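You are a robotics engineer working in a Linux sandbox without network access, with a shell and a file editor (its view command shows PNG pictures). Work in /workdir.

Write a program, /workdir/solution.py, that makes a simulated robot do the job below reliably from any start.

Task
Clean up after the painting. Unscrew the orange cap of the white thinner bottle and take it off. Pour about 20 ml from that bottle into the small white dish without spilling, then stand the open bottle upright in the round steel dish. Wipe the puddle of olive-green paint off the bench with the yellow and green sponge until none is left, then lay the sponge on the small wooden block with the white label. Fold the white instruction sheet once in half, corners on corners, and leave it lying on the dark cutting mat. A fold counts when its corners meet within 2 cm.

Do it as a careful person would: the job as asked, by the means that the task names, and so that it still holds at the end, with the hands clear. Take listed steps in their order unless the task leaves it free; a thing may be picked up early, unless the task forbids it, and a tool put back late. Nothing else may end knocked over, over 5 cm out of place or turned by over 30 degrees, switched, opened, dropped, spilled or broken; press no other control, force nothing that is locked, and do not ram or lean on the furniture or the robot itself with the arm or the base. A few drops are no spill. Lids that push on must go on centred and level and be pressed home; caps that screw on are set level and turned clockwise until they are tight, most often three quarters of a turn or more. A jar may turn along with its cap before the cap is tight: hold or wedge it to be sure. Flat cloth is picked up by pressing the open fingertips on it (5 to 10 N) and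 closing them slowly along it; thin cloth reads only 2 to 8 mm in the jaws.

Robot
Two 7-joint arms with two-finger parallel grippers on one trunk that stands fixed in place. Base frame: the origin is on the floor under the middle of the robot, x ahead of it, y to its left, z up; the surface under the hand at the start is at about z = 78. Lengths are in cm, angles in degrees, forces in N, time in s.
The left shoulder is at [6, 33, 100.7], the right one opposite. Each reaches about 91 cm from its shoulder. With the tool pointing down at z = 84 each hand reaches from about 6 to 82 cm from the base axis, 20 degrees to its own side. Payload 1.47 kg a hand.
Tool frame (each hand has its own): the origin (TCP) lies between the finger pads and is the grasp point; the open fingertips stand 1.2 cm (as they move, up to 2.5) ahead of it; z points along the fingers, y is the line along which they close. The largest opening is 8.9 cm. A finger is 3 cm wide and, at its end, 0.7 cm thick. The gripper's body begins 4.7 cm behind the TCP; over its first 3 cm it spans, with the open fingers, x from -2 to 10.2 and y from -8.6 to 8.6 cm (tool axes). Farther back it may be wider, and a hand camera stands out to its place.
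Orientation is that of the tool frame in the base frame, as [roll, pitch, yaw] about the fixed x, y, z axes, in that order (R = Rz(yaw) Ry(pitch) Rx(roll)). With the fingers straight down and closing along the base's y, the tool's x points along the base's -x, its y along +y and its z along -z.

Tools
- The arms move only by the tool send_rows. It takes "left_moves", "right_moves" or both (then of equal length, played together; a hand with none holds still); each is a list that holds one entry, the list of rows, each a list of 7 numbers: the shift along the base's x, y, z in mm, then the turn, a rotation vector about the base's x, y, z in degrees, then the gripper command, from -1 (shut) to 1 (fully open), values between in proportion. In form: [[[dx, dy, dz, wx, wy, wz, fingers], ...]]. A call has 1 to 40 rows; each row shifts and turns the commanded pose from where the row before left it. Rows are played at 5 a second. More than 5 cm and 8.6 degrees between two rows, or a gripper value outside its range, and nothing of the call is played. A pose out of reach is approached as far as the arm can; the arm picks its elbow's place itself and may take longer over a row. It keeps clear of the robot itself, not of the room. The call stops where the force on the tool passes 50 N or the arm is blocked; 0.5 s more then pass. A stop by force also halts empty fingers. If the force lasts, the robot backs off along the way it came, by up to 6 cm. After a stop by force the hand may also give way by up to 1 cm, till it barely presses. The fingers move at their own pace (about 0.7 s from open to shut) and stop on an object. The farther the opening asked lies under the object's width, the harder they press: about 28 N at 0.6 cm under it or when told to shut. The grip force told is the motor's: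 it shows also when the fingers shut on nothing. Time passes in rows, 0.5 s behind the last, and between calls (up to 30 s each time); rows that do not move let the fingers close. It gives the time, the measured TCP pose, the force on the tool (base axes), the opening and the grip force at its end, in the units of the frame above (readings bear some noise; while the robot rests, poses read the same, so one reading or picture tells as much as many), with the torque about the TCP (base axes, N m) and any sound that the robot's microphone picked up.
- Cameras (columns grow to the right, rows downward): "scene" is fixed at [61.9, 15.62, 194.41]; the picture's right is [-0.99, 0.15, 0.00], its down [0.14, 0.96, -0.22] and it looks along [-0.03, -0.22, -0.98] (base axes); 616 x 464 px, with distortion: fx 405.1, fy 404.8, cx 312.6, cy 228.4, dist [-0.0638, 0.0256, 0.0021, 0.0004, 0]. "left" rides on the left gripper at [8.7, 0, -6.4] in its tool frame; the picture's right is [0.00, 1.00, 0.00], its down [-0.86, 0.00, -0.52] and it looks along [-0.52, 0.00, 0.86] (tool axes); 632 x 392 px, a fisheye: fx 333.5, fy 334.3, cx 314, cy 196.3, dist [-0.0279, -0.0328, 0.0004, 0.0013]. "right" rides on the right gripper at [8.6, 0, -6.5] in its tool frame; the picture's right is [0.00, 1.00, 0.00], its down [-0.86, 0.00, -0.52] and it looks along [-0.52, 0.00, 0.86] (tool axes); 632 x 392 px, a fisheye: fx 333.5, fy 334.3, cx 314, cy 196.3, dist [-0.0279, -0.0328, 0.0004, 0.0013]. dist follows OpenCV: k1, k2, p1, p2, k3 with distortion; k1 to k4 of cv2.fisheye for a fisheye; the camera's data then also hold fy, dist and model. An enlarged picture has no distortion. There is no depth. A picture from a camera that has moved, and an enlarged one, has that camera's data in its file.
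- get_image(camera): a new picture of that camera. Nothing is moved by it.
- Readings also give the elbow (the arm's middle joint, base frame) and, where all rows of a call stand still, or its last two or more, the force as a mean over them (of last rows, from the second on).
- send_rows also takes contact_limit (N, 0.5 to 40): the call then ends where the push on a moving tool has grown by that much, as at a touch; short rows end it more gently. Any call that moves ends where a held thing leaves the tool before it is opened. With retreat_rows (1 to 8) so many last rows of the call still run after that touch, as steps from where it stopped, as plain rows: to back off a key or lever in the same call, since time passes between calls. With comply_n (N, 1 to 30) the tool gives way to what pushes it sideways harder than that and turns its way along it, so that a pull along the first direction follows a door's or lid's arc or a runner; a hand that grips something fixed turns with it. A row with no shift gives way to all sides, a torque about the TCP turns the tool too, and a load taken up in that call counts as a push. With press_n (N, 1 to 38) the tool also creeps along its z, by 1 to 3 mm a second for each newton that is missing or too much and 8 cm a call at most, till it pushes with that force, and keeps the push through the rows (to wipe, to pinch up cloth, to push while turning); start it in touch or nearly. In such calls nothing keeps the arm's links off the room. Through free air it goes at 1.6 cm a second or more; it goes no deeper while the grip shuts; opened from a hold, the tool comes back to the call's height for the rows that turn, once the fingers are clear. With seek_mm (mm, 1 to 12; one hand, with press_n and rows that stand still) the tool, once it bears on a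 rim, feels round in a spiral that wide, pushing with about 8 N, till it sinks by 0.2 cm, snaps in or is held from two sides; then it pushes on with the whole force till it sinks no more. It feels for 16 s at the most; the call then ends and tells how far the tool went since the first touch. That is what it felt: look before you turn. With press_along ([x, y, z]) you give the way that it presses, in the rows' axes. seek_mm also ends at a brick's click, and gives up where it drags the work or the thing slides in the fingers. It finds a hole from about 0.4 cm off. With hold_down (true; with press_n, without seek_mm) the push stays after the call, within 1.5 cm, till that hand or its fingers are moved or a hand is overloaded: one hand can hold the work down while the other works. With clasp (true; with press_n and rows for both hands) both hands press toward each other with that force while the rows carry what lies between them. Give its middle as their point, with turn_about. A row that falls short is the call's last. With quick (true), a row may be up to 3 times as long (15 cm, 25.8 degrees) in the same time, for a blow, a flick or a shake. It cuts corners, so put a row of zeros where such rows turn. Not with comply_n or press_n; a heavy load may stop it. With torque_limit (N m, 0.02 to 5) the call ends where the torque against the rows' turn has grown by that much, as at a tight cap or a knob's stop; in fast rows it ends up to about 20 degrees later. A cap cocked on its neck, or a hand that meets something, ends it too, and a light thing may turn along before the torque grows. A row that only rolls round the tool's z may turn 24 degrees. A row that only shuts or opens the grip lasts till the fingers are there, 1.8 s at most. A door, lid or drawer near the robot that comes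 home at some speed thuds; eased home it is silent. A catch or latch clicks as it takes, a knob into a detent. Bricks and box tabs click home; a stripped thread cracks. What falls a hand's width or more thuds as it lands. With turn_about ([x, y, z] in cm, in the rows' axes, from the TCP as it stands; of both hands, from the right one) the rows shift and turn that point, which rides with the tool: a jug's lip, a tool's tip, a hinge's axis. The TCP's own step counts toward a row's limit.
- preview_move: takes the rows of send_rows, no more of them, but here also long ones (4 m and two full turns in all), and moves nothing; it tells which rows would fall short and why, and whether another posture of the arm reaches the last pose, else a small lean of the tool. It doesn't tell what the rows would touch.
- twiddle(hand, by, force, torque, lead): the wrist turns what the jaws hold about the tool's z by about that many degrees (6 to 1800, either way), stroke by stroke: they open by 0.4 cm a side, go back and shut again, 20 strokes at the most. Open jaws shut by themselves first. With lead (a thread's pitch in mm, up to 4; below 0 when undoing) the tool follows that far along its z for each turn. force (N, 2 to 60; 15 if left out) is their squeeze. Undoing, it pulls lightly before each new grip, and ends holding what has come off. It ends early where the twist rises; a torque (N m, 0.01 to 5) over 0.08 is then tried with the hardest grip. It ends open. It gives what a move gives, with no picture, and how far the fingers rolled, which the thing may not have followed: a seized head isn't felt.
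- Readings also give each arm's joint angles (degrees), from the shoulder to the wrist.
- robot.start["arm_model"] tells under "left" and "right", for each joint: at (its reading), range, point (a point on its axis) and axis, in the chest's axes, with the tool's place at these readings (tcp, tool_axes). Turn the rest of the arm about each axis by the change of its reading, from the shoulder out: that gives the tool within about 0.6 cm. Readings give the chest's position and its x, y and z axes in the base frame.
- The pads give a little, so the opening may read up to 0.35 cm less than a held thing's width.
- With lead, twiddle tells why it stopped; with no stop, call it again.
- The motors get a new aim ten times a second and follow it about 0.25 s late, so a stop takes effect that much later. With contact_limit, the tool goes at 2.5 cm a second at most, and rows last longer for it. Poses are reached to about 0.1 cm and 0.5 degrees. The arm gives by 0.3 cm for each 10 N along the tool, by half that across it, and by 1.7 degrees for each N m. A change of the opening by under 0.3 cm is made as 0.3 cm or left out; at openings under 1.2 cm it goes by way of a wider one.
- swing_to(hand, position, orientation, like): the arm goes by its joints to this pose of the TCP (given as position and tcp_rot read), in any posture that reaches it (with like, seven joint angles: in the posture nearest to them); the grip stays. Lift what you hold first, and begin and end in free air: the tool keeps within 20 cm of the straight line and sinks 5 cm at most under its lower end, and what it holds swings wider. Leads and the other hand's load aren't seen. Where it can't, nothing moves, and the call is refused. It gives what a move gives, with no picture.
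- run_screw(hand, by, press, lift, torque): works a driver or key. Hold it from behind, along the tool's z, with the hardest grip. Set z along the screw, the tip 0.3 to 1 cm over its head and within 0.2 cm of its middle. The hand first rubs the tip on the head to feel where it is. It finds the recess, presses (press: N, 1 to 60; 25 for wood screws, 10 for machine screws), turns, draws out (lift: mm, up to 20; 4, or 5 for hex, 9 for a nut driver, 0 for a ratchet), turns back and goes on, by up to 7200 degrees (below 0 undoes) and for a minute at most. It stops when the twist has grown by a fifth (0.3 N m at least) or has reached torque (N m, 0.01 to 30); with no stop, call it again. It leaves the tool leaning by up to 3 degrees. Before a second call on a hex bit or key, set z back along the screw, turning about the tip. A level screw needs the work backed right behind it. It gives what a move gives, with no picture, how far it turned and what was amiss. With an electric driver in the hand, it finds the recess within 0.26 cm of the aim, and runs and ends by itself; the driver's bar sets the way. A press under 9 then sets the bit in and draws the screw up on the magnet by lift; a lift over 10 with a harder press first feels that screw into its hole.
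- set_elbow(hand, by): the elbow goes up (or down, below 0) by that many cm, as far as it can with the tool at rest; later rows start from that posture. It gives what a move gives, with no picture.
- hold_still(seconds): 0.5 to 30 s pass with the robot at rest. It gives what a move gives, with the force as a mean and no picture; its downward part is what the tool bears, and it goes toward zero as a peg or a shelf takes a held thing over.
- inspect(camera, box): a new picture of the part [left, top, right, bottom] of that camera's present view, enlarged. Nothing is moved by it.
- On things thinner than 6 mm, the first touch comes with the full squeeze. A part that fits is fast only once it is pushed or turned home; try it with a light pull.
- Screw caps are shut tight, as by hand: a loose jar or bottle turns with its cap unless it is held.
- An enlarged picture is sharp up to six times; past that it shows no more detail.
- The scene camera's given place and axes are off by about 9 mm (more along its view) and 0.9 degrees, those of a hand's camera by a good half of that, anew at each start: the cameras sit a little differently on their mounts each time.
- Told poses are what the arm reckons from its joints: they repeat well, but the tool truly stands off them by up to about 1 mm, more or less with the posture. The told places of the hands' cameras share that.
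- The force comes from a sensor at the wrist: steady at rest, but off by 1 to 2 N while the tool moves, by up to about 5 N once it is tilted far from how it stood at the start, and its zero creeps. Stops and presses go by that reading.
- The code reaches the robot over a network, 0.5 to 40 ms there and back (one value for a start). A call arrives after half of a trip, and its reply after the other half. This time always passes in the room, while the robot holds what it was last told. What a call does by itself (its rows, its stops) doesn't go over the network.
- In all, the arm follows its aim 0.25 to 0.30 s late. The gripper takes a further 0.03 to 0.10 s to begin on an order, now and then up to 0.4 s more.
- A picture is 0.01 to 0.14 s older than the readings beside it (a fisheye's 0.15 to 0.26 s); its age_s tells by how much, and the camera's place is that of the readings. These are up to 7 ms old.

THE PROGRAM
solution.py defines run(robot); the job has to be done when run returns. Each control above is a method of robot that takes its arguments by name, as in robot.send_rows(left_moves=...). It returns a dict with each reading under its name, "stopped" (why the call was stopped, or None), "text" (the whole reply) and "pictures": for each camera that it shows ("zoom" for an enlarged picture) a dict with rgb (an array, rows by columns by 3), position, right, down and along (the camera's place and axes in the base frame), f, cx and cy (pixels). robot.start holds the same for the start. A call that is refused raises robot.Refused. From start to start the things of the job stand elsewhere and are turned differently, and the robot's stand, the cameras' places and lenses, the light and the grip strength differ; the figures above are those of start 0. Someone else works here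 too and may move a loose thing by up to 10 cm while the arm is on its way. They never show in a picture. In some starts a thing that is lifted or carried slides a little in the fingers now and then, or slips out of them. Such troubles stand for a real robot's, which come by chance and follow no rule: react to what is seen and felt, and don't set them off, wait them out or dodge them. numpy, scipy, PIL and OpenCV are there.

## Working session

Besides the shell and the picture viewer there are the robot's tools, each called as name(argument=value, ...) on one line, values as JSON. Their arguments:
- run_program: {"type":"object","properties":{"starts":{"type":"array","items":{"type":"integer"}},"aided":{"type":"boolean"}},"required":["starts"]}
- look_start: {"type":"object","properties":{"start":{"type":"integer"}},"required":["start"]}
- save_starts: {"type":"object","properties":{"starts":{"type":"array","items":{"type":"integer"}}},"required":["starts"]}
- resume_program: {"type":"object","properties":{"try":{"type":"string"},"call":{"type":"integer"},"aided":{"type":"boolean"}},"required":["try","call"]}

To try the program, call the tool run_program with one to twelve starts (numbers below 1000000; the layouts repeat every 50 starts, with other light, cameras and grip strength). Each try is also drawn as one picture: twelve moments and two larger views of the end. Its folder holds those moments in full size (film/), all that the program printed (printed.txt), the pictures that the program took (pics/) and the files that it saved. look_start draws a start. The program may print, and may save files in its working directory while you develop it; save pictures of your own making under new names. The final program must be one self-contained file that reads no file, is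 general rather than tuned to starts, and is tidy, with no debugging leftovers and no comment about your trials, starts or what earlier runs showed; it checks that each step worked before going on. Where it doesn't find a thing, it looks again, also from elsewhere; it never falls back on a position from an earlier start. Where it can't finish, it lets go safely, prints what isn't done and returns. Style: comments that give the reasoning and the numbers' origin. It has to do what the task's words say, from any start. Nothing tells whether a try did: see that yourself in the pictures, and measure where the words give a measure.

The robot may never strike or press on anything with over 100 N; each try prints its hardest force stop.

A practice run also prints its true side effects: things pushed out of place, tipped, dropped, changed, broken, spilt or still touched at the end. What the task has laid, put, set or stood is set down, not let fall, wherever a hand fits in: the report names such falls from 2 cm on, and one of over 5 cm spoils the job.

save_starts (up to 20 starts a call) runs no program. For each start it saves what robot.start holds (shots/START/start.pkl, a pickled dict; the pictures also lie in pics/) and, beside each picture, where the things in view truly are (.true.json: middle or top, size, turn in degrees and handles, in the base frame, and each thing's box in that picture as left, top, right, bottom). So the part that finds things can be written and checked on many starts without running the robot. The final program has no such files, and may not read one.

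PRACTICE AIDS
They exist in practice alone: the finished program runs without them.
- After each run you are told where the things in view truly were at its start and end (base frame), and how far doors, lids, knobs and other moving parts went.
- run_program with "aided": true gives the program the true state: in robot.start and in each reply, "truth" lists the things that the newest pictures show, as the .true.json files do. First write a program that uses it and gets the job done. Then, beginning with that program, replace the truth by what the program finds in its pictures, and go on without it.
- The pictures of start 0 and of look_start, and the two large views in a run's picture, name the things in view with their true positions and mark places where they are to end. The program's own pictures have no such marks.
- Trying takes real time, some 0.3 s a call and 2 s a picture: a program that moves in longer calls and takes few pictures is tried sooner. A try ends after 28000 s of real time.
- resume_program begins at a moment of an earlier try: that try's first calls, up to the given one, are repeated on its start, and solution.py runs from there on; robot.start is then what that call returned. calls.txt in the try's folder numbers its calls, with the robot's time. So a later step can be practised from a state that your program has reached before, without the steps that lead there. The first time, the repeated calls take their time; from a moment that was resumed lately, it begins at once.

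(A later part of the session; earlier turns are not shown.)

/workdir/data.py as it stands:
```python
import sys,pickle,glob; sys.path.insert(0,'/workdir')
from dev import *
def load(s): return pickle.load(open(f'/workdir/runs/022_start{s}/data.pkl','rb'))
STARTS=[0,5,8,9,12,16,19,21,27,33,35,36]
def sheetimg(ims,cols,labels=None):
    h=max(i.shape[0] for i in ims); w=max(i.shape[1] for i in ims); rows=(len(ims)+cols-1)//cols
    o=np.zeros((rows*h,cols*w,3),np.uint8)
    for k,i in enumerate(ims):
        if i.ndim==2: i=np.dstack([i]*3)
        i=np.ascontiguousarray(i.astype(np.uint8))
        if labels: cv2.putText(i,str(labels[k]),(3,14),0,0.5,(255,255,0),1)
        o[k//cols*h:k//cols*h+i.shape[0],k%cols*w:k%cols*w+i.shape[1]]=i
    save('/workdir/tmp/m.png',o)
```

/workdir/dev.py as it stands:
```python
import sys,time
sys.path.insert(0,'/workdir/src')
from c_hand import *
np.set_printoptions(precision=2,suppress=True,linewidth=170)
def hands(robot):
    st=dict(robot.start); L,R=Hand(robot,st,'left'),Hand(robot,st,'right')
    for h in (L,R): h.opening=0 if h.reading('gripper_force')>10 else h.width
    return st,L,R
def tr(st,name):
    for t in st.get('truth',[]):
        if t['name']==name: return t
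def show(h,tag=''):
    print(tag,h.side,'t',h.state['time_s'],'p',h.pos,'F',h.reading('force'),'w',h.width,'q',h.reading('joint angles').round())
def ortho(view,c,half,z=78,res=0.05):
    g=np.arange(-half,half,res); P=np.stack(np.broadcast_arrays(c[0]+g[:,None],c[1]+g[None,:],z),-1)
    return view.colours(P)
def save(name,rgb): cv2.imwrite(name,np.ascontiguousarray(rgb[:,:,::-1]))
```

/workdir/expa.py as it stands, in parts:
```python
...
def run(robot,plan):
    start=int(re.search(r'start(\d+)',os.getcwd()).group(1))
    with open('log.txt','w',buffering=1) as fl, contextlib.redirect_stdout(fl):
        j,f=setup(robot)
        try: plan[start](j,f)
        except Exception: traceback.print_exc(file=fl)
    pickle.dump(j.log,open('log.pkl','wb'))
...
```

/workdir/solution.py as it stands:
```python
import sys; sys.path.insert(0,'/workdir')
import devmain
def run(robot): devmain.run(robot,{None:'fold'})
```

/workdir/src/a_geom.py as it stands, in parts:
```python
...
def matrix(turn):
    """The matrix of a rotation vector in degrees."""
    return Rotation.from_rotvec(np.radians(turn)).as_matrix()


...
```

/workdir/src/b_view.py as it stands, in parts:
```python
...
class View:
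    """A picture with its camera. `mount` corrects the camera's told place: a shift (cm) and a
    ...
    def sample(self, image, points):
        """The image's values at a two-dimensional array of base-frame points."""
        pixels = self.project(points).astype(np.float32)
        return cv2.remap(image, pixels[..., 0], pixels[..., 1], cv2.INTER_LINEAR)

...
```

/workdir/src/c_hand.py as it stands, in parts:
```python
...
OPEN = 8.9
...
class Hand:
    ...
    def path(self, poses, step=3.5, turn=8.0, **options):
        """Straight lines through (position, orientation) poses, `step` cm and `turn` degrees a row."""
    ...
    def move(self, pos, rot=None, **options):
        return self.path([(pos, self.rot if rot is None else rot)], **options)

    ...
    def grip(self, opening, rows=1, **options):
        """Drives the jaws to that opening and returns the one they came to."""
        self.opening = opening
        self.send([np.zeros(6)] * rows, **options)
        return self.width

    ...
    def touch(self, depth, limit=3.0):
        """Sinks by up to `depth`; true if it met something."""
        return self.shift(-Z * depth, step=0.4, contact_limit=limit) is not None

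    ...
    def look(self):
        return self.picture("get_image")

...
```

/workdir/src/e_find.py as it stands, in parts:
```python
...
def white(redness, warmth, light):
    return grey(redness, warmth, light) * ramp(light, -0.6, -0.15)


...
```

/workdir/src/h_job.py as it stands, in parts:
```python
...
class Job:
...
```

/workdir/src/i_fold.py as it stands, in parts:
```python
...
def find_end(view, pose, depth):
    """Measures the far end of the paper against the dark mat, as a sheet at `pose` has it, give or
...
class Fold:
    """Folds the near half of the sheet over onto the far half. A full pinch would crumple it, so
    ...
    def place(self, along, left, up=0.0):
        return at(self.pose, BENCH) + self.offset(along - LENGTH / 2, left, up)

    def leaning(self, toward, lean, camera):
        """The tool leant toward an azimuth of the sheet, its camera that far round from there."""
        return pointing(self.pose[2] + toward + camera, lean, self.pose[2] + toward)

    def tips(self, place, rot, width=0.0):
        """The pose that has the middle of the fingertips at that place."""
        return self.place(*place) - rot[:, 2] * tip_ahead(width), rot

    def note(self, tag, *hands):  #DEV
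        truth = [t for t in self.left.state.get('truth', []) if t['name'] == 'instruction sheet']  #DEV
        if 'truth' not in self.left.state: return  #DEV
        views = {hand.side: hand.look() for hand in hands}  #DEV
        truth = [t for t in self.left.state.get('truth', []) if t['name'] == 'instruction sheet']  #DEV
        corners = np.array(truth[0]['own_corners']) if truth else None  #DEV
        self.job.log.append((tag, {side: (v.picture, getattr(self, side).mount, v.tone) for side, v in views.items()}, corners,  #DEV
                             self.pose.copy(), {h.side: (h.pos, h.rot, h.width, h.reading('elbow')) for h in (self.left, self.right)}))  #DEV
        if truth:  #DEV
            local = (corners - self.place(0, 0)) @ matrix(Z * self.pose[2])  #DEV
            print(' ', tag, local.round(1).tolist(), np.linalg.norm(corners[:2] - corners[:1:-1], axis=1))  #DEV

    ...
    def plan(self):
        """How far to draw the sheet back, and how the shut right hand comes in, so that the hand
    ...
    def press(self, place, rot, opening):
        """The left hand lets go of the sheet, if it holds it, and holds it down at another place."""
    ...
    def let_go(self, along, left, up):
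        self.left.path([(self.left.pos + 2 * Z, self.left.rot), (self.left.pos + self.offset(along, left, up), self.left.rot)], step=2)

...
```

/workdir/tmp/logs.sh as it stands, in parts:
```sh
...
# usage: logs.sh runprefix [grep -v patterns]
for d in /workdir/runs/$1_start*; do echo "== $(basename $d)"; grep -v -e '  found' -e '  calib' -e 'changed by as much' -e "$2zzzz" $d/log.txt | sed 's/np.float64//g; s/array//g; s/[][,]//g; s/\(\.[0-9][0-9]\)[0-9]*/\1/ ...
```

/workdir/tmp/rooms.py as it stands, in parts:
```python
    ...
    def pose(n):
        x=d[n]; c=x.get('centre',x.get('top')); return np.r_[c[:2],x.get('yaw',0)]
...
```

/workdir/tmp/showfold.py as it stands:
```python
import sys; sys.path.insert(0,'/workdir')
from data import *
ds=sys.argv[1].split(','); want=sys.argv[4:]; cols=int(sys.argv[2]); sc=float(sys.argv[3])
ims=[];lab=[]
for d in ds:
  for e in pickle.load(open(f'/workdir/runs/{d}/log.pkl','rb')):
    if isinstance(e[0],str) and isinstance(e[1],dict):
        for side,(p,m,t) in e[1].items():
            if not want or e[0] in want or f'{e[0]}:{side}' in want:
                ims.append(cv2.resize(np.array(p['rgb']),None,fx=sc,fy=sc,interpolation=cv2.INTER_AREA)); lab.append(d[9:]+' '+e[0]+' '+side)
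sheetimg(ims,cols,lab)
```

View /workdir/start0/pics/000_scene.png

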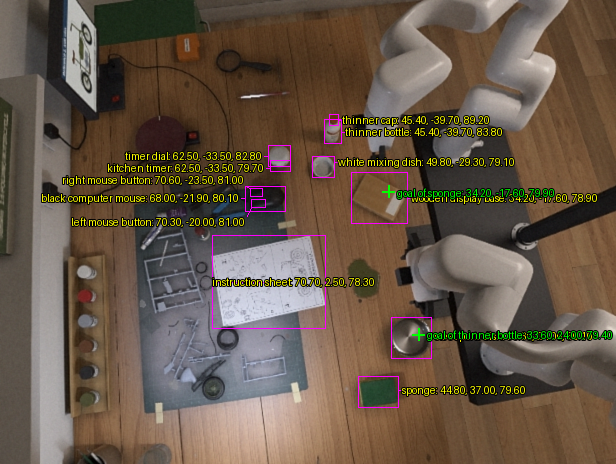

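```bash
cd /workdir; cat > expb.py <<'EOF'
from i_fold import *
VAR={20:([(17,8.5),(19.5,7),(21,5),(21.5,3)],1.5),
     21:([(17,8.5),(19.5,7),(21,5),(21.5,3)],0.9),
     38:([(16,7.5),(18,6),(19.5,4.5),(20.5,3)],1.5),
     22:([(15.5,6.5),(17.5,5),(19,3.7),(20,2.5)],1.5)}
class F(Fold):
    def lift(self):
        right=self.right
        self.let_go(4, 3, 8)
        self.press((25, 7, 0), self.leaning(-55, 40, 0), 5.0)
        fork = self.leaning(0, 40, 0)
        right.move(*self.tips((4.5, 0, 3.5), fork), step=1)
        right.opening = OPEN
        right.move(*self.tips((4.5, 0, 3.5), fork, OPEN))
        right.grip(OPEN)
        right.path([self.tips(place, fork, OPEN) for place in ((7.5, 0, 6), (10.5, 0, 8), (13.5, 0, 8.7))], step=1)
        self.note('top',right)
        self.let_go(0, 12, 7)
        return True
    def go(self,s,l,z,turn=0):
        self.right.move(*self.tips((s,l,z),self.leaning(turn,40,0),OPEN),step=1)
        self.note(f'{s},{l},{z},{turn}',self.right)
        truth = [t for t in self.left.state.get('truth', []) if t['name'] == 'instruction sheet']
        c=(np.array(truth[0]['own_corners'])-self.place(0,0))@matrix(Z*self.pose[2]); c=c[np.argsort(c[:,2])]
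        return np.array(truth[0]['own_corners'])
    def align(self):
        way,z=VAR[self.start]
        for s,h in way: c=self.go(s,0,h)
        c=self.go(s,0,z)
        def edge(c):
            c=(c-self.place(0,0))@matrix(Z*self.pose[2]); k=np.argmin([c[:2,2].mean(),c[2:,2].mean()])
            return c
        for k in range(4):
            loc=edge(c); reach=np.sort(loc[:,0])
            gap=reach[2:].mean()-reach[:2].mean()
            step=min(1.5,gap+1.2)
            s=round(s+step,1); c=self.go(s,0,z)
            if step<1.5 or gap<0.3: break
        print('end',find_end(self.right.look(),self.pose,0.8))
        self.go(s,0.8,z); self.go(s,0,z); self.go(s,0,z,3); self.go(s,0,z,0); c=self.go(s-1.2,0,z)
        self.right.touch(3); self.note('pressed',self.right)
EOF
cat > devmain.py <<'EOF'
import sys,os,re,pickle,traceback,contextlib
sys.path.insert(0,'/workdir')
from dev import *
from i_fold import *
def run(robot,plan):
    start=int(re.search(r'start(\d+)',os.getcwd()).group(1)); t0=time.time(); j=Job(robot); last=''
    with open('log.txt','w',buffering=1) as f, contextlib.redirect_stdout(f):
        try:
            for name in ['survey']+plan.get(start,plan.get(None)).split():
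                if name=='fold': Fold(j).run()
                elif name=='expb':
                    import expb; x=expb.F(j); x.start=start; x.run()
                else: getattr(j,name)()
                last=f"{name} sim {j.left.state['time_s']} real {round(time.time()-t0)}"; print(last)
        except Exception as e:
            traceback.print_exc(file=f); last+=' FAILED '+repr(e)
    pickle.dump(j.log,open('log.pkl','wb')); print(last)
EOF
sed -i "s/{None:'fold'}/{None:'expb'}/" solution.py; cat solution.py; grep -n "laid\|up \|flap" runs/029_start20/log.txt | cut -c1-200
```

```text
import sys; sys.path.insert(0,'/workdir')
import devmain
def run(robot): devmain.run(robot,{None:'expb'})
20:  up [[20.5, 10.2, 10.2], [20.1, -10.5, 10.3], [29.8, -10.4, 0.3], [29.7, 10.4, 0.4]] [13.48 13.9 ]
22:  flap [25.5  0.   0. ] [ 0.05 -0.   -0.09]
23:  laid [[26.7, 10.3, 0.5], [26.7, -10.5, 0.5], [29.8, -10.4, 0.3], [29.7, 10.4, 0.4]] [3.03 3.03]
25:  flap [26.7  0.   0. ] [0.1  0.05 0.24]
26:  laid [[27.6, 10.2, 0.9], [27.3, -10.6, 1.0], [29.8, -10.4, 0.3], [29.7, 10.4, 0.4]] [2.2  2.53]
28:  flap [27.9  0.   0. ] [ 0.05  0.05 -0.09]
29:  laid [[21.1, 10.3, 8.0], [20.9, -10.5, 8.0], [29.8, -10.4, 0.3], [29.7, 10.4, 0.4]] [11.51 11.73]
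31:  flap [29.1  0.   0. ] [0.05 0.05 0.24]
32:  laid [[0.2, 10.2, 0.3], [0.4, -10.5, 1.4], [29.8, -10.4, 0.3], [29.7, 10.4, 0.4]] [29.52 29.44]
34:  flap [30.3  0.   0. ] [0.1  0.05 0.24]
35:  laid [[0.2, 10.2, 0.3], [0.4, -10.5, 1.4], [29.8, -10.4, 0.3], [29.7, 10.4, 0.4]] [29.52 29.44]
44:    raise Trouble("the flap can't be laid straight")
45:a_geom.Trouble: the flap can't be laid straight
```

run_program(starts=[20,21,38,22], aided=true)

```text
start 20: the program ran to its end; ended at 161 s after 104 calls; force stops 0; side effects: sponge was laid on the spill, not wiped over it; picture: runs/030_start20/film.png
truly, at the start (base frame, cm): thinner bottle middle [26.7, -17.4, 83.8], turned -39.0 degrees; white mixing dish middle [26.4, 4.2, 79.1], turned -12.0 degrees; dish top [31.5, 45.0, 79.4], turned -66.0 degrees; sponge middle [28.8, 19.9, 79.6]; wooden display base middle [37.8, -35.7, 78.9], turned -86.0 degrees; instruction sheet middle [65.7, 7.5, 78.3], its own corners [[50.2, 16.8, 78.0], [51.7, -3.9, 78.0], [81.1, -1.8, 78.3], [79.7, 18.9, 78.4]], 100% lying open; cutting mat top [75.3, 8.8, 78.3], turned -90.0 degrees; thinner cap middle [26.7, -17.4, 89.2], turned -39.0 degrees; timer dial middle [57.5, -28.5, 82.8], turned to 0.0 degrees (shut 0.0, open 355.0); kitchen timer middle [57.5, -28.5, 79.7], turned -90.0 degrees; black computer mouse middle [63.0, -16.9, 80.1], turned -87.0 degrees; left mouse button middle [65.3, -15.0, 81.0], turned to -0.0 degrees (shut 0.0, open 2.0); right mouse button middle [65.6, -18.5, 81.0], turned to -0.0 degrees (shut 0.0, open 2.0); steel parts dish middle [31.5, 45.0, 80.1], turned -66.0 degrees; curved black tubing middle [65.0, 23.8, 78.4]; blue sprue nippers middle [75.9, -13.1, 78.7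], turned -90.0 degrees
truly, at the end (base frame, cm): thinner bottle middle [26.7, -17.4, 83.8], turned -39.0 degrees; white mixing dish middle [26.4, 4.2, 79.1], turned -12.0 degrees; dish top [31.5, 45.0, 79.4], turned -66.0 degrees; sponge middle [28.8, 19.9, 79.6]; wooden display base middle [37.8, -35.7, 78.9], turned -86.0 degrees; instruction sheet middle [72.4, 5.3, 78.7], its own corners [[78.3, 16.3, 78.5], [80.6, -4.3, 78.8], [81.0, -4.0, 78.3], [78.1, 16.6, 78.4]], 52% lying open; cutting mat top [75.3, 8.8, 78.3], turned -90.0 degrees; steel parts dish middle [31.5, 45.0, 80.1], turned -66.0 degrees; tweezer leg middle [53.7, -60.9, 78.4], turned to -0.0 degrees (shut 0.0, open 6.0); steel tweezers middle [54.3, -61.7, 78.4], turned -90.0 degrees; thinner cap middle [26.7, -17.4, 89.2], turned -39.0 degrees; pencil middle [60.0, -52.5, 78.4], turned -2.0 degrees; wooden stirrer middle [55.7, 65.5, 78.1], turned -88.0 degrees; timer dial middle [57.5, -28.5, 82.8], turned to 0.0 degrees (shut 0.0, open 355.0); lamp head middle [74.0, 51.8, 117.3], turned to 0.0 degrees (shut -25.0, open 45.0); yellow paint brush middle [59.2, 64.0, 78.2], turned -96.0 degrees
truly, parts that move: timer dial turns from 0 (shut) to 355 (open) degrees: 0 at the start, 0 to 0 on the way, 0 at the end; left mouse button turns from 0 (shut) to 2 (open) degrees: -0 at the start, -0 to -0 on the way, -0 at the end; right mouse button turns from 0 (shut) to 2 (open) degrees: -0 at the start, -0 to -0 on the way, -0 at the end; nipper handle turns from 0 (shut) to 18 (open) degrees: -0 at the start, -0 to -0 on the way, -0 at the end; lamp head turns from -25 (shut) to 45 (open) degrees: 0 at the start, 0 to 0 on the way, 0 at the end; scroll wheel turns from 0 (shut) to 360 (open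) degrees: 0 at the start, 0 to 0 on the way, 0 at the end; tweezer leg turns from 0 (shut) to 6 (open) degrees: -0 at the start, -0 to -0 on the way, -0 at the end
expb sim 161.4 real 640

start 21: the program ran to its end; ended at 158 s after 104 calls; force stops 0; side effects: sponge was laid on the spill, not wiped over it; picture: runs/030_start21/film.png
truly, at the start (base frame, cm): thinner bottle middle [38.7, -17.3, 83.8], turned -19.0 degrees; white mixing dish middle [29.1, -23.0, 79.1], turned -106.0 degrees; dish top [32.0, 40.0, 79.4], turned 129.0 degrees; sponge middle [29.1, 21.4, 79.6]; wooden display base middle [27.3, -41.0, 78.9], turned 170.0 degrees; instruction sheet middle [60.7, -2.5, 78.3], its own corners [[45.2, 6.8, 78.0], [46.7, -13.9, 78.0], [76.1, -11.8, 78.3], [74.6, 8.9, 78.4]], 100% lying open; cutting mat top [70.3, -1.2, 78.3], turned -90.0 degrees; thinner cap middle [38.7, -17.3, 89.2], turned -19.0 degrees; curved black tubing middle [60.0, 13.8, 78.4]; timer dial middle [52.5, -38.5, 82.8], turned to 0.0 degrees (shut 0.0, open 355.0); left mouse button middle [60.3, -25.0, 81.0], turned to -0.0 degrees (shut 0.0, open 2.0); black computer mouse middle [58.0, -26.9, 80.1], turned -87.0 degrees; right mouse button middle [60.6, -28.5, 81.0], turned to -0.0 degrees (shut 0.0, open 2.0); scroll wheel middle [61.2, -26.7, 80.2], turned to 0.0 degrees (shut 0.0, open 360.0); kitchen timer middle [52.5, -38.5, 79.7], turned -90.0 degrees; narrow sprue middle [64.8, 20.7, 78.7], turned -90.0 degrees
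truly, at the end (base frame, cm): thinner bottle middle [38.7, -17.3, 83.8], turned -19.0 degrees; white mixing dish middle [29.1, -23.0, 79.1], turned -106.0 degrees; dish top [32.0, 40.0, 79.4], turned 129.0 degrees; sponge middle [29.1, 21.4, 79.6]; wooden display base middle [27.3, -41.0, 78.9], turned 170.0 degrees; instruction sheet middle [71.7, -4.5, 80.8], its own corners [[76.2, 6.6, 81.6], [78.7, -13.5, 82.1], [80.4, -14.5, 78.3], [79.1, 6.2, 78.6]], 50% lying open; steel parts dish middle [32.0, 40.0, 80.1], turned 129.0 degrees; timer dial middle [52.5, -38.5, 82.8], turned to 0.0 degrees (shut 0.0, open 355.0); wooden stirrer middle [50.7, 55.5, 78.1], turned -88.0 degrees; kitchen timer middle [52.5, -38.5, 79.7], turned -90.0 degrees; yellow paint brush middle [54.2, 54.0, 78.2], turned -96.0 degrees; lamp head middle [69.0, 41.8, 117.3], turned to 0.0 degrees (shut -25.0, open 45.0); thinner cap middle [38.7, -17.3, 89.2], turned -19.0 degrees; pencil middle [55.0, -62.5, 78.4], turned -2.0 degrees; blue paint brush middle [58.1, 56.5, 78.3], turned -85.0 degrees; tweezer leg middle [48.7, -70.9, 78.4], turned to -0.0 degrees (shut 0.0, open 6.0)
truly, parts that move: timer dial turns from 0 (shut) to 355 (open) degrees: 0 at the start, 0 to 0 on the way, 0 at the end; left mouse button turns from 0 (shut) to 2 (open) degrees: -0 at the start, -0 to -0 on the way, -0 at the end; right mouse button turns from 0 (shut) to 2 (open) degrees: -0 at the start, -0 to -0 on the way, -0 at the end; scroll wheel turns from 0 (shut) to 360 (open) degrees: 0 at the start, 0 to 0 on the way, 0 at the end; lamp head turns from -25 (shut) to 45 (open) degrees: 0 at the start, 0 to 0 on the way, 0 at the end; tweezer leg turns from 0 (shut) to 6 (open) degrees: -0 at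 the start, -0 to -0 on the way, -0 at the end
expb sim 157.9 real 632

start 38: the program ran to its end; ended at 161 s after 104 calls; force stops 0; side effects: sponge was laid on the spill, not wiped over it; picture: runs/030_start38/film.png
truly, at the start (base frame, cm): thinner bottle middle [47.8, -27.1, 83.8], turned 87.0 degrees; white mixing dish middle [41.6, -8.6, 79.1], turned -1.0 degrees; dish top [48.5, 37.9, 79.4], turned 0.0 degrees; sponge middle [27.3, 26.0, 79.6]; wooden display base middle [32.7, -38.8, 78.9], turned -7.0 degrees; instruction sheet middle [65.7, -2.5, 78.3], its own corners [[50.2, 6.8, 78.0], [51.7, -13.9, 78.0], [81.1, -11.8, 78.3], [79.6, 8.9, 78.4]], 100% lying open; cutting mat top [75.3, -1.2, 78.3], turned -90.0 degrees; thinner cap middle [47.8, -27.1, 89.2], turned 87.0 degrees; steel parts dish middle [48.5, 37.9, 80.1], turned 0.0 degrees; timer dial middle [57.5, -38.5, 82.8], turned to 0.0 degrees (shut 0.0, open 355.0); black computer mouse middle [63.0, -26.9, 80.1], turned -87.0 degrees; left mouse button middle [65.3, -25.0, 81.0], turned to -0.0 degrees (shut 0.0, open 2.0); kitchen timer middle [57.5, -38.5, 79.7], turned -90.0 degrees; right mouse button middle [65.6, -28.5, 81.0], turned to -0.0 degrees (shut 0.0, open 2.0)
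truly, at the end (base frame, cm): thinner bottle middle [47.8, -27.1, 83.8], turned 87.0 degrees; white mixing dish middle [41.6, -8.6, 79.1], turned -1.0 degrees; dish top [48.5, 37.9, 79.4], turned 0.0 degrees; sponge middle [27.3, 26.0, 79.6]; wooden display base middle [32.7, -38.8, 78.9], turned -7.0 degrees; instruction sheet middle [73.4, -4.2, 78.8], its own corners [[79.6, 6.7, 78.5], [81.1, -14.0, 78.3], [81.3, -14.3, 78.3], [80.3, 6.5, 78.4]], 52% lying open; cutting mat top [75.3, -1.2, 78.3], turned -90.0 degrees; thinner cap middle [47.8, -27.1, 89.2], turned 87.0 degrees; steel parts dish middle [48.5, 37.9, 80.1], turned 0.0 degrees; timer dial middle [57.5, -38.5, 82.8], turned to 0.0 degrees (shut 0.0, open 355.0); wooden stirrer middle [55.7, 55.5, 78.1], turned -88.0 degrees; kitchen timer middle [57.5, -38.5, 79.7], turned -90.0 degrees; yellow paint brush middle [59.2, 54.1, 78.2], turned -96.0 degrees; pencil middle [60.0, -62.5, 78.4], turned -2.0 degrees; tweezer leg middle [53.7, -70.9, 78.4], turned to -0.0 degrees (shut 0.0, open 6.0); steel tweezers middle [54.3, -71.7, 78.4], turned -90.0 degrees
truly, parts that move: timer dial turns from 0 (shut) to 355 (open) degrees: 0 at the start, 0 to 0 on the way, 0 at the end; left mouse button turns from 0 (shut) to 2 (open) degrees: -0 at the start, -0 to -0 on the way, -0 at the end; right mouse button turns from 0 (shut) to 2 (open) degrees: -0 at the start, -0 to -0 on the way, -0 at the end; lamp head turns from -25 (shut) to 45 (open) degrees: 0 at the start, 0 to 0 on the way, 0 at the end; scroll wheel turns from 0 (shut) to 360 (open) degrees: 0 at the start, 0 to 0 on the way, 0 at the end; tweezer leg turns from 0 (shut) to 6 (open) degrees: -0 at the start, -0 to -0 on the way, -0 at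 the end
expb sim 161.1 real 633

start 22: the program ran to its end; ended at 161 s after 106 calls; force stops 0; side effects: sponge was laid on the spill, not wiped over it; picture: runs/030_start22/film.png
truly, at the start (base frame, cm): thinner bottle middle [28.6, -31.7, 83.8], turned -158.0 degrees; white mixing dish middle [32.4, -22.8, 79.1], turned 111.0 degrees; dish top [46.8, 43.4, 79.4], turned -160.0 degrees; sponge middle [31.8, 30.9, 79.6]; wooden display base middle [39.6, -38.4, 78.9], turned 176.0 degrees; instruction sheet middle [65.7, 2.5, 78.3], its own corners [[50.2, 11.8, 78.0], [51.7, -8.9, 78.0], [81.1, -6.8, 78.3], [79.6, 13.9, 78.4]], 100% lying open; cutting mat top [75.3, 3.8, 78.3], turned -90.0 degrees; thinner cap middle [28.6, -31.7, 89.2], turned -158.0 degrees; timer dial middle [57.5, -33.5, 82.8], turned to 0.0 degrees (shut 0.0, open 355.0); kitchen timer middle [57.5, -33.5, 79.7], turned -90.0 degrees; black computer mouse middle [63.0, -21.9, 80.1], turned -87.0 degrees; right mouse button middle [65.6, -23.5, 81.0], turned to -0.0 degrees (shut 0.0, open 2.0); left mouse button middle [65.3, -20.0, 81.0], turned to -0.0 degrees (shut 0.0, open 2.0); narrow sprue middle [69.8, 25.7, 78.7], turned -90.0 degrees; steel parts dish middle [46.8, 43.4, 80.1], turned -160.0 degrees; black rubber tyre middle [78.7, 17.2, 79.0]
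truly, at the end (base frame, cm): thinner bottle middle [28.6, -31.7, 83.8], turned -158.0 degrees; white mixing dish middle [32.4, -22.8, 79.1], turned 111.0 degrees; dish top [46.8, 43.4, 79.4], turned -160.0 degrees; sponge middle [31.8, 30.9, 79.6]; wooden display base middle [39.6, -38.4, 78.9], turned 176.0 degrees; instruction sheet middle [71.7, 0.4, 78.6], its own corners [[78.0, 10.8, 78.9], [78.5, -9.9, 78.5], [80.0, -9.5, 78.3], [78.8, 11.3, 78.3]], 53% lying open; cutting mat top [75.3, 3.8, 78.3], turned -90.0 degrees; thinner cap middle [28.6, -31.7, 89.2], turned -158.0 degrees; steel parts dish middle [46.8, 43.4, 80.1], turned -160.0 degrees; timer dial middle [57.5, -33.5, 82.8], turned to 0.0 degrees (shut 0.0, open 355.0); wooden stirrer middle [55.7, 60.5, 78.1], turned -88.0 degrees; tweezer leg middle [53.7, -65.9, 78.4], turned to -0.0 degrees (shut 0.0, open 6.0); steel tweezers middle [54.3, -66.7, 78.4], turned -90.0 degrees; pencil middle [60.0, -57.5, 78.4], turned -2.0 degrees; yellow paint brush middle [59.2, 59.0, 78.2], turned -96.0 degrees; kitchen timer middle [57.5, -33.5, 79.7], turned -90.0 degrees
truly, parts that move: timer dial turns from 0 (shut) to 355 (open) degrees: 0 at the start, 0 to 0 on the way, 0 at the end; right mouse button turns from 0 (shut) to 2 (open) degrees: -0 at the start, -0 to -0 on the way, -0 at the end; left mouse button turns from 0 (shut) to 2 (open) degrees: -0 at the start, -0 to -0 on the way, -0 at the end; lamp head turns from -25 (shut) to 45 (open) degrees: 0 at the start, 0 to 0 on the way, 0 at the end; scroll wheel turns from 0 (shut) to 360 (open) degrees: 0 at the start, 0 to 0 on the way, 0 at the end; tweezer leg turns from 0 (shut) to 6 (open) degrees: -0 at the start, -0 to -0 on the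 way, -0 at the end
expb sim 160.8 real 632
```

```bash
cd /workdir; for s in 20 21 38 22; do echo == $s; grep -v -e found -e calib -e STOP -e '  dab' runs/030_start$s/log.txt | sed 's/[][,]/ /g; s/  */ /g' | cut -c1-130; done
```

```text
== 20
survey sim 22.1 real 51
 plan (1 0 46) (2.0 2.0)
 blocked 0.0
 arch 0.4 9.5 0.1 0.6 -9.9 0.0 29.5 -10.6 0.3 29.4 10.3 0.3 29.03 28.93 
 press -2.2 0.9 5.1 31. 40.4 115.11 
 top 17.1 9.5 12.6 15.9 -11.2 11.7 29.9 -10.0 0.3 29.4 10.8 0.3 17.45 18.1 
 17 0 8.5 0 20.6 9.7 9.6 19.6 -11.0 9.4 30.0 -9.9 0.3 29.3 10.9 0.4 12.72 13.86 
 19.5 0 7 0 23.3 9.7 5.5 22.2 -11.1 6.0 30.0 -9.9 0.3 29.3 10.9 0.4 7.96 9.73 
 21 0 5 0 24.1 9.7 1.5 23.3 -11.1 2.3 30.0 -9.9 0.3 29.3 10.9 0.4 5.43 7.08 
 21.5 0 3 0 24.6 9.8 0.3 23.9 -11.0 0.4 30.0 -9.9 0.3 29.3 10.9 0.4 4.81 6.19 
 21.5 0 1.5 0 24.7 9.9 0.4 24.1 -10.9 0.4 30.0 -9.9 0.3 29.3 10.9 0.4 4.68 5.97 
 23.0 0 1.5 0 26.1 9.9 0.4 25.8 -10.8 0.4 30.0 -9.9 0.3 29.3 10.9 0.4 3.32 4.27 
 24.5 0 1.5 0 27.5 10.0 0.4 27.3 -10.7 0.4 30.0 -9.9 0.3 29.3 10.9 0.4 1.97 2.79 
 26.0 0 1.5 0 29.0 9.9 0.4 28.8 -10.9 0.4 30.0 -9.9 0.3 29.3 10.9 0.3 1.02 1.56 
 27.5 0 1.5 0 30.4 9.9 0.4 30.3 -10.8 0.4 30.0 -9.9 0.3 29.3 10.9 0.3 1.5 0.99 
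 end 0.36 0.35 20.65
end 0.75 -0.43 -0.42 
 27.5 0.8 1.5 0 30.3 10.8 0.3 30.3 -10.1 0.4 30.0 -9.9 0.3 29.3 10.9 0.3 1. 0.42 
 27.5 0 1.5 0 30.3 10.0 0.4 30.4 -10.9 0.4 30.0 -9.9 0.3 29.3 10.9 0.3 1.36 1.03 
 27.5 0 1.5 3 29.8 10.1 0.4 30.9 -10.6 0.4 30.3 -9.8 0.3 28.9 10.9 0.3 1.22 0.99 
 27.5 0 1.5 0 30.3 9.9 0.3 30.3 -10.8 0.4 30.3 -9.8 0.3 28.9 10.9 0.3 1.75 1.01 
 26.3 0 1.5 0 29.0 10.0 0.4 29.2 -10.8 0.4 30.3 -9.8 0.3 28.9 10.9 0.3 0.93 1.42 
 pressed 29.0 10.1 0.4 29.2 -10.8 0.4 30.3 -9.8 0.3 28.9 10.9 0.3 0.83 1.42 
 press -1. 1.2 4.7 31.69 36.89 115.1 
 pinned 29.1 10.0 0.3 29.7 -10.5 2.1 30.3 -9.8 0.3 29.0 10.9 0.3 0.92 1.99 
 end 29.0 10.5 0.5 29.8 -10.2 0.8 30.3 -9.9 0.3 28.8 10.8 0.4 0.37 0.71 
expb sim 161.4 real 640
== 21
survey sim 22.3 real 51
 plan (1 0 46) (2.0 2.0)
 blocked 0.0
 arch 0.4 9.4 0.1 0.3 -9.9 0.0 29.4 -10.8 0.3 29.5 9.9 0.3 29.11 29.12 
 press -0.7 0.7 5. 29.9 32.21 118.5 
 top 15.9 9.9 10.9 15.6 -10.9 10.7 29.5 -10.7 0.3 29.6 10.1 0.4 17.22 17.39 
 17 0 8.5 0 20.0 10.0 9.4 19.7 -10.9 9.4 29.7 -10.7 0.3 29.6 10.1 0.4 13.18 13.48 
 19.5 0 7 0 22.5 10.1 5.9 22.4 -10.7 5.9 29.7 -10.7 0.3 29.6 10.1 0.4 8.99 9.14 
 21 0 5 0 23.5 9.9 2.3 23.1 -10.9 2.6 29.7 -10.7 0.3 29.6 10.1 0.4 6.42 6.93 
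 21.5 0 3 0 23.4 10.0 0.4 23.4 -10.7 0.4 29.7 -10.7 0.3 29.6 10.1 0.4 6.22 6.22 
 21.5 0 0.9 0 23.8 10.1 0.4 23.8 -10.7 0.4 29.7 -10.7 0.3 29.6 10.1 0.4 5.81 5.81 
 23.0 0 0.9 0 25.3 10.2 0.4 25.3 -10.6 0.4 31.2 -10.6 0.3 31.1 10.2 0.4 5.81 5.81 
 24.5 0 0.9 0 26.7 10.2 0.4 26.9 -10.5 0.4 32.5 -10.5 0.5 32.4 10.2 0.4 5.71 5.62 
 26.0 0 0.9 0 28.6 9.8 0.4 28.6 -10.1 0.4 34.1 -10.2 0.4 34.3 9.5 0.6 5.7 5.51 
 27.5 0 0.9 0 30.3 9.1 0.4 30.3 -9.6 0.4 35.5 -9.6 0.5 36.0 8.3 0.6 5.72 5.22 
 end 0.04 0.28 20.4
end None
 27.5 0.8 0.9 0 30.5 9.1 0.4 30.6 -9.3 0.4 35.9 -9.3 0.6 36.2 8.2 0.6 5.73 5.22 
 27.5 0 0.9 0 30.4 9.1 0.4 30.6 -9.3 0.4 35.9 -9.3 0.6 36.2 8.2 0.6 5.82 5.22 
 27.5 0 0.9 3 30.1 9.3 0.4 30.8 -9.2 0.4 36.0 -9.1 0.7 36.0 8.3 0.6 5.92 5.23 
 27.5 0 0.9 0 30.1 9.3 0.4 30.8 -9.2 0.4 36.0 -9.1 0.7 36.0 8.3 0.6 5.92 5.23 
 26.3 0 0.9 0 29.4 8.9 0.4 29.5 -9.7 0.4 34.7 -9.7 0.7 35.3 7.9 0.6 5.93 5.22 
 pressed 29.1 9.7 0.4 29.1 -10.5 0.4 34.6 -10.7 0.6 35.0 9.3 0.7 5.91 5.51 
 press -2. 1.4 5.1 30.2 30.2 117.8 
 pinned 29.1 9.7 0.4 29.0 -10.6 0.5 34.3 -11.0 1.7 35.0 9.4 0.8 5.91 5.53 
 end 31.8 10.4 3.6 32.9 -9.8 4.1 34.5 -10.9 0.3 34.7 9.8 0.6 4.19 4.28 
expb sim 157.9 real 632
== 38
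survey sim 22.6 real 51
 plan (0 -40 46) (np.float64(0.7024774117219061) np.float64(1.702477411721906))
 blocked 0.0
 arch 0.4 9.4 0.0 0.5 -9.9 0.1 29.4 -10.7 0.3 29.5 10.0 0.3 29.13 28.93 
 press -0.1 0.5 4.6 33.3 35.51 112.38 
 top 16.0 10.9 11.4 16.6 -9.9 11.8 29.9 -10.5 0.3 30.3 10.3 0.4 18.05 17.59 
 16 0 7.5 0 19.1 10.8 7.8 19.6 -10.0 8.1 29.9 -10.5 0.3 30.2 10.4 0.4 13.35 12.92 
 18 0 6 0 21.3 10.8 4.0 21.9 -10.0 3.7 29.9 -10.5 0.3 30.2 10.4 0.4 9.6 8.79 
 19.5 0 4.5 0 21.9 10.9 0.7 22.5 -9.9 0.4 29.9 -10.5 0.3 30.2 10.4 0.4 8.31 7.5 
 20.5 0 3 0 23.5 10.8 0.3 24.1 -10.0 0.4 29.9 -10.5 0.3 30.2 10.4 0.4 6.7 5.9 
 20.5 0 1.5 0 23.8 10.8 0.4 24.5 -10.0 0.4 29.9 -10.5 0.3 30.2 10.4 0.4 6.4 5.5 
 22.0 0 1.5 0 25.4 10.7 0.4 25.7 -10.1 0.4 29.9 -10.5 0.3 30.2 10.4 0.4 4.8 4.3 
 23.5 0 1.5 0 26.8 10.7 0.4 27.2 -10.1 0.4 29.9 -10.5 0.3 30.2 10.4 0.4 3.4 2.81 
 25.0 0 1.5 0 28.3 10.8 0.4 28.8 -10.0 0.4 29.9 -10.5 0.3 30.2 10.4 0.4 1.92 1.27 
 26.5 0 1.5 0 29.9 10.8 0.4 30.2 -10.0 0.4 29.9 -10.5 0.3 30.2 10.4 0.3 0.51 0.55 
 end 0.38 0.36 21.55
end 0.5 0.13 0.24 
 26.5 0.8 1.5 0 29.8 11.5 0.3 30.3 -9.3 0.4 29.8 -10.4 0.3 30.2 10.5 0.3 1.12 1.17 
 26.5 0 1.5 0 29.7 10.7 0.4 30.3 -10.1 0.4 29.9 -10.4 0.3 30.2 10.5 0.3 0.55 0.44 
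 26.5 0 1.5 3 29.3 10.8 0.4 30.5 -9.9 0.4 30.0 -10.4 0.3 30.0 10.4 0.3 0.81 0.65 
 26.5 0 1.5 0 30.0 10.7 0.4 30.1 -10.1 0.4 30.0 -10.4 0.3 30.1 10.4 0.3 0.33 0.32 
 25.3 0 1.5 0 28.7 10.6 0.4 28.8 -10.2 0.4 30.0 -10.4 0.3 30.1 10.5 0.4 1.4 1.31 
 pressed 28.8 10.6 0.4 28.8 -10.2 0.4 30.0 -10.4 0.3 30.1 10.5 0.4 1.3 1.31 
 press -1.6 1.3 4.4 33.4 32.21 112.42 
 pinned 28.8 10.6 0.4 28.8 -10.2 0.5 30.0 -10.4 0.3 30.1 10.4 0.3 1.31 1.32 
 end 29.3 10.6 0.5 29.3 -10.1 0.3 29.4 -10.4 0.3 30.0 10.4 0.4 0.73 0.36 
expb sim 161.1 real 633
== 22
survey sim 22.4 real 50
 plan (1 0 46) (2.0 2.0)
 blocked 0.0
 arch 0.6 9.4 0.0 0.7 -10.3 0.0 29.7 -11.0 0.3 29.8 9.8 0.3 29.2 29.03 
 press -1.5 1.3 5.5 31.6 36.4 115.49 
 top 16.7 9.8 12.2 16.0 -11.0 11.8 29.8 -10.5 0.3 29.7 10.3 0.3 17.61 17.95 
 15.5 0 6.5 0 19.5 9.9 6.6 18.8 -10.9 6.7 29.7 -10.5 0.3 29.7 10.3 0.4 11.9 12.7 
 17.5 0 5 0 21.1 10.0 1.9 20.7 -10.9 2.6 29.7 -10.6 0.3 29.7 10.3 0.4 8.68 9.33 
 19 0 3.7 0 22.5 9.8 0.4 21.8 -11.0 0.5 29.7 -10.6 0.3 29.7 10.3 0.4 7.17 7.97 
 20 0 2.5 0 23.8 9.9 0.4 23.1 -10.9 0.3 29.7 -10.5 0.3 29.7 10.3 0.4 5.85 6.66 
 20 0 1.5 0 23.9 9.9 0.4 23.2 -10.8 0.4 29.7 -10.5 0.3 29.7 10.3 0.4 5.76 6.55 
 21.5 0 1.5 0 25.5 9.9 0.4 24.8 -10.9 0.4 29.7 -10.6 0.3 29.7 10.3 0.4 4.16 4.95 
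 23.0 0 1.5 0 27.0 9.8 0.4 26.4 -11.1 0.4 29.7 -10.6 0.3 29.7 10.3 0.4 2.69 3.37 
 24.5 0 1.5 0 28.4 10.0 0.4 27.8 -10.9 0.4 29.7 -10.6 0.3 29.7 10.3 0.4 1.36 1.94 
 26.0 0 1.5 0 29.8 9.9 0.4 29.4 -10.9 0.4 29.7 -10.6 0.3 29.7 10.3 0.3 0.46 0.44 
 end 0.36 0.31 21.35
end -0. -0.42 -0.09 
 26.0 0.8 1.5 0 29.8 10.8 0.4 29.5 -10.1 0.4 29.5 -10.4 0.3 29.8 10.4 0.3 0.41 0.33 
 26.0 0 1.5 0 29.8 10.0 0.4 29.3 -10.9 0.4 29.5 -10.4 0.3 29.8 10.4 0.3 0.41 0.55 
 26.0 0 1.5 3 29.3 10.1 0.4 29.9 -10.7 0.4 29.9 -10.5 0.3 29.5 10.3 0.3 0.3 0.22 
 26.0 0 1.5 0 29.8 10.0 0.4 29.4 -10.8 0.4 29.9 -10.5 0.3 29.5 10.3 0.3 0.44 0.59 
 24.8 0 1.5 0 28.7 9.8 0.4 28.2 -11.0 0.4 29.9 -10.5 0.3 29.5 10.3 0.4 0.86 1.81 
 pressed 28.7 9.8 0.4 28.2 -10.9 0.4 29.9 -10.5 0.3 29.5 10.3 0.4 0.86 1.77 
 press -0.6 0.9 4.9 32.12 33.41 114.99 
 pinned 28.7 9.8 0.4 28.2 -10.9 0.7 29.9 -10.5 0.3 29.6 10.3 0.3 0.95 1.82 
 end 28.7 9.8 0.9 27.8 -10.9 0.5 29.3 -10.6 0.3 29.6 10.3 0.3 1.12 1.57 
expb sim 160.8 real 632
```

```bash
cd /workdir; ls runs | tail -16 | tr '\n' ' '; python tmp/showfold.py 029_start33,028_start32,030_start20,030_start21,030_start38,030_start22 3 0.7 arch; grep -h " arch\|plan\|blocked" runs/029_start33/log.txt runs/028_start*/log.txt | sed 's/[][,]/ /g; s/  */ /g' | cut -c1-130
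```

```text
027_start0 027_start1 027_start4 027_start5 028_start13 028_start19 028_start3 028_start32 029_start20 029_start21 029_start33 029_start38 030_start20 030_start21 030_start22 030_start38  plan (4 -20 46) (np.float64(1.300787847126232) np.float64(1.719703330790804))
 blocked 0.12666263
 arch 0.8 10.3 0.2 0.3 -9.9 0.1 29.1 -11.0 0.3 29.7 9.7 0.5 28.94 28.81 
 arch 0.5 9.6 0.0 0.5 -9.8 0.0 29.6 -10.6 0.3 29.7 10.1 0.3 0.8 1.2 8.3 -0.3 -0.3 -0.4 
 arch 0.5 9.5 0.0 0.7 -10.0 0.0 29.7 -10.6 0.3 29.7 10.2 0.3 -0.1 0.3 6.8 -0.7 -1.3 1.4 
 arch 0.4 9.9 0.0 0.6 -9.7 0.0 29.7 -10.3 0.3 29.6 10.4 0.3 1. 1.5 8.1 0.2 -0.2 0.6 
 arch 0.8 9.2 3.3 0.9 -10.5 1.8 29.7 -9.9 0.3 29.2 10.5 0.3 -1.1 -1.4 7.8 -0.4 -0.1 -0.3 
```

View /workdir/tmp/m.png

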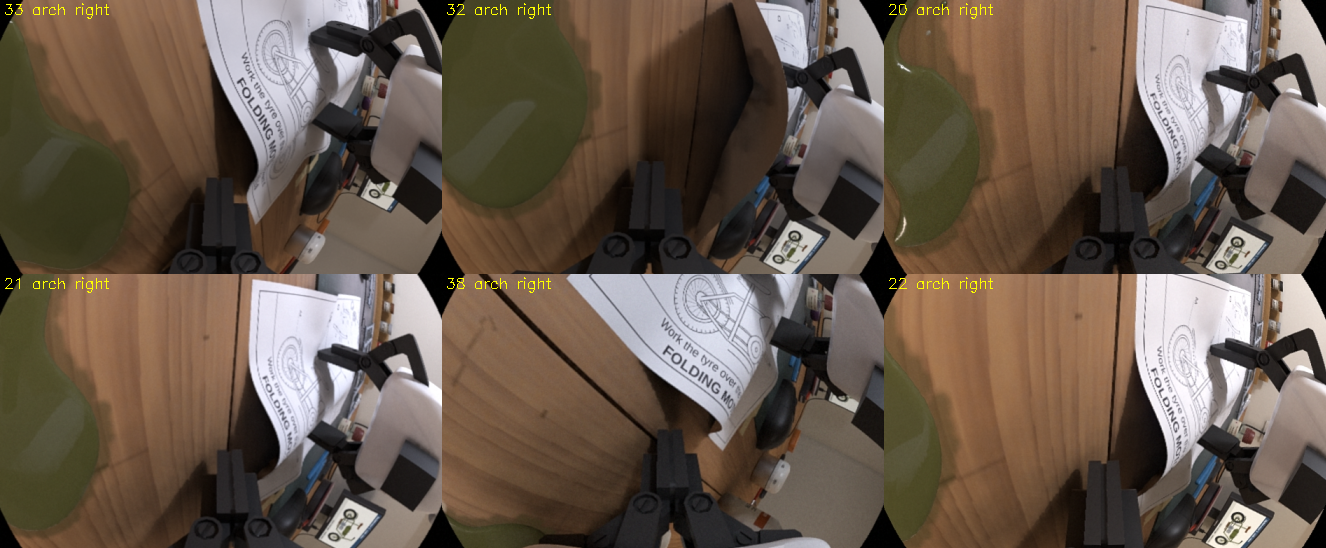

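```bash
cd /workdir; cat > tmp/mouth.py <<'EOF'
import sys,glob; sys.path.insert(0,'/workdir')
from data import *
from i_fold import *
class J: left=right=room=None
np.set_printoptions(precision=1,suppress=True,linewidth=200)
for d in sorted(glob.glob('/workdir/runs/0[23]*_start*')):
    if int(d.split('/')[-1][:3])<28: continue
    for e in pickle.load(open(d+'/log.pkl','rb')):
        if e[0]=='arch' and 'right' in e[1]:
            v=View(*e[1]['right']); f=Fold(J); f.pose=e[3]
            sides=np.arange(-6,9.1,1.0); ups=np.arange(-1,4,0.05)
            g=np.array([[f.place(0.4,y,z) for y in sides] for z in ups])
            w=v.sample(white(*v.tints),g)>0.5
            h=np.where(w.any(0),ups[w.argmax(0)],4)
            print(d[-12:],h)
EOF
python tmp/mouth.py
```

```text
/028_start13 [ 4.   1.5  1.3  1.2  1.8  2.4  2.7 -1.  -0.5 -0.3  0.6  0.1 -0.7 -1.  -0.2 -1. ]
/028_start19 [ 4.   4.   1.8  1.5  1.9  2.4  2.5 -1.   1.9 -1.  -0.7  0.1 -0.3 -0.2 -0.2 -0.9]
s/028_start3 [ 2.3  1.6  1.4  1.2  1.7  2.3  2.6 -1.   2.3 -1.  -0.  -0.5 -0.6 -0.9 -0.7  4. ]
/028_start32 [4.  4.  4.  4.  4.  4.  4.  4.  4.  4.  4.  4.  4.  4.  1.4 4. ]
/029_start20 [ 4.   4.   1.8  1.4  1.5  2.2  2.6  2.6 -0.7  1.5 -0.8 -0.6 -0.1 -1.  -1.  -0.9]
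/029_start21 [ 4.   4.   1.7  1.6  2.2  2.6  2.6  2.3  1.7  0.9  0.3 -0.  -0.1 -0.1 -0.9 -0.5]
/029_start33 [-0.1 -0.2  0.1  0.4  0.8  1.2  1.6  1.7  1.7  1.4  1.   0.6  0.4  0.2  0.3 -0.2]
/029_start38 [ 0.4  0.8  1.3  1.8  2.3  2.6  2.7  2.4  1.7 -0.9 -0.9 -1.  -1.  -1.  -1.  -1. ]
/030_start20 [ 4.   2.2  1.8  1.5  1.8  2.3  2.6  2.5 -0.7  1.3 -0.8  0.  -0.1 -1.  -1.  -0.9]
/030_start21 [ 4.   4.   1.8  1.5  2.   2.6  2.7 -0.8  2.  -0.8  0.4 -0.  -0.1 -0.1 -1.  -0.8]
/030_start22 [ 4.   1.6  1.3  1.5  2.   2.4  2.6 -0.9  2.  -0.2  0.6 -0.7 -0.2 -0.5 -1.   4. ]
/030_start38 [ 0.   0.2  0.7  1.3  2.   2.5  2.7  2.4  1.6 -1.  -0.8 -1.  -1.  -1.  -1.  -1. ]
```

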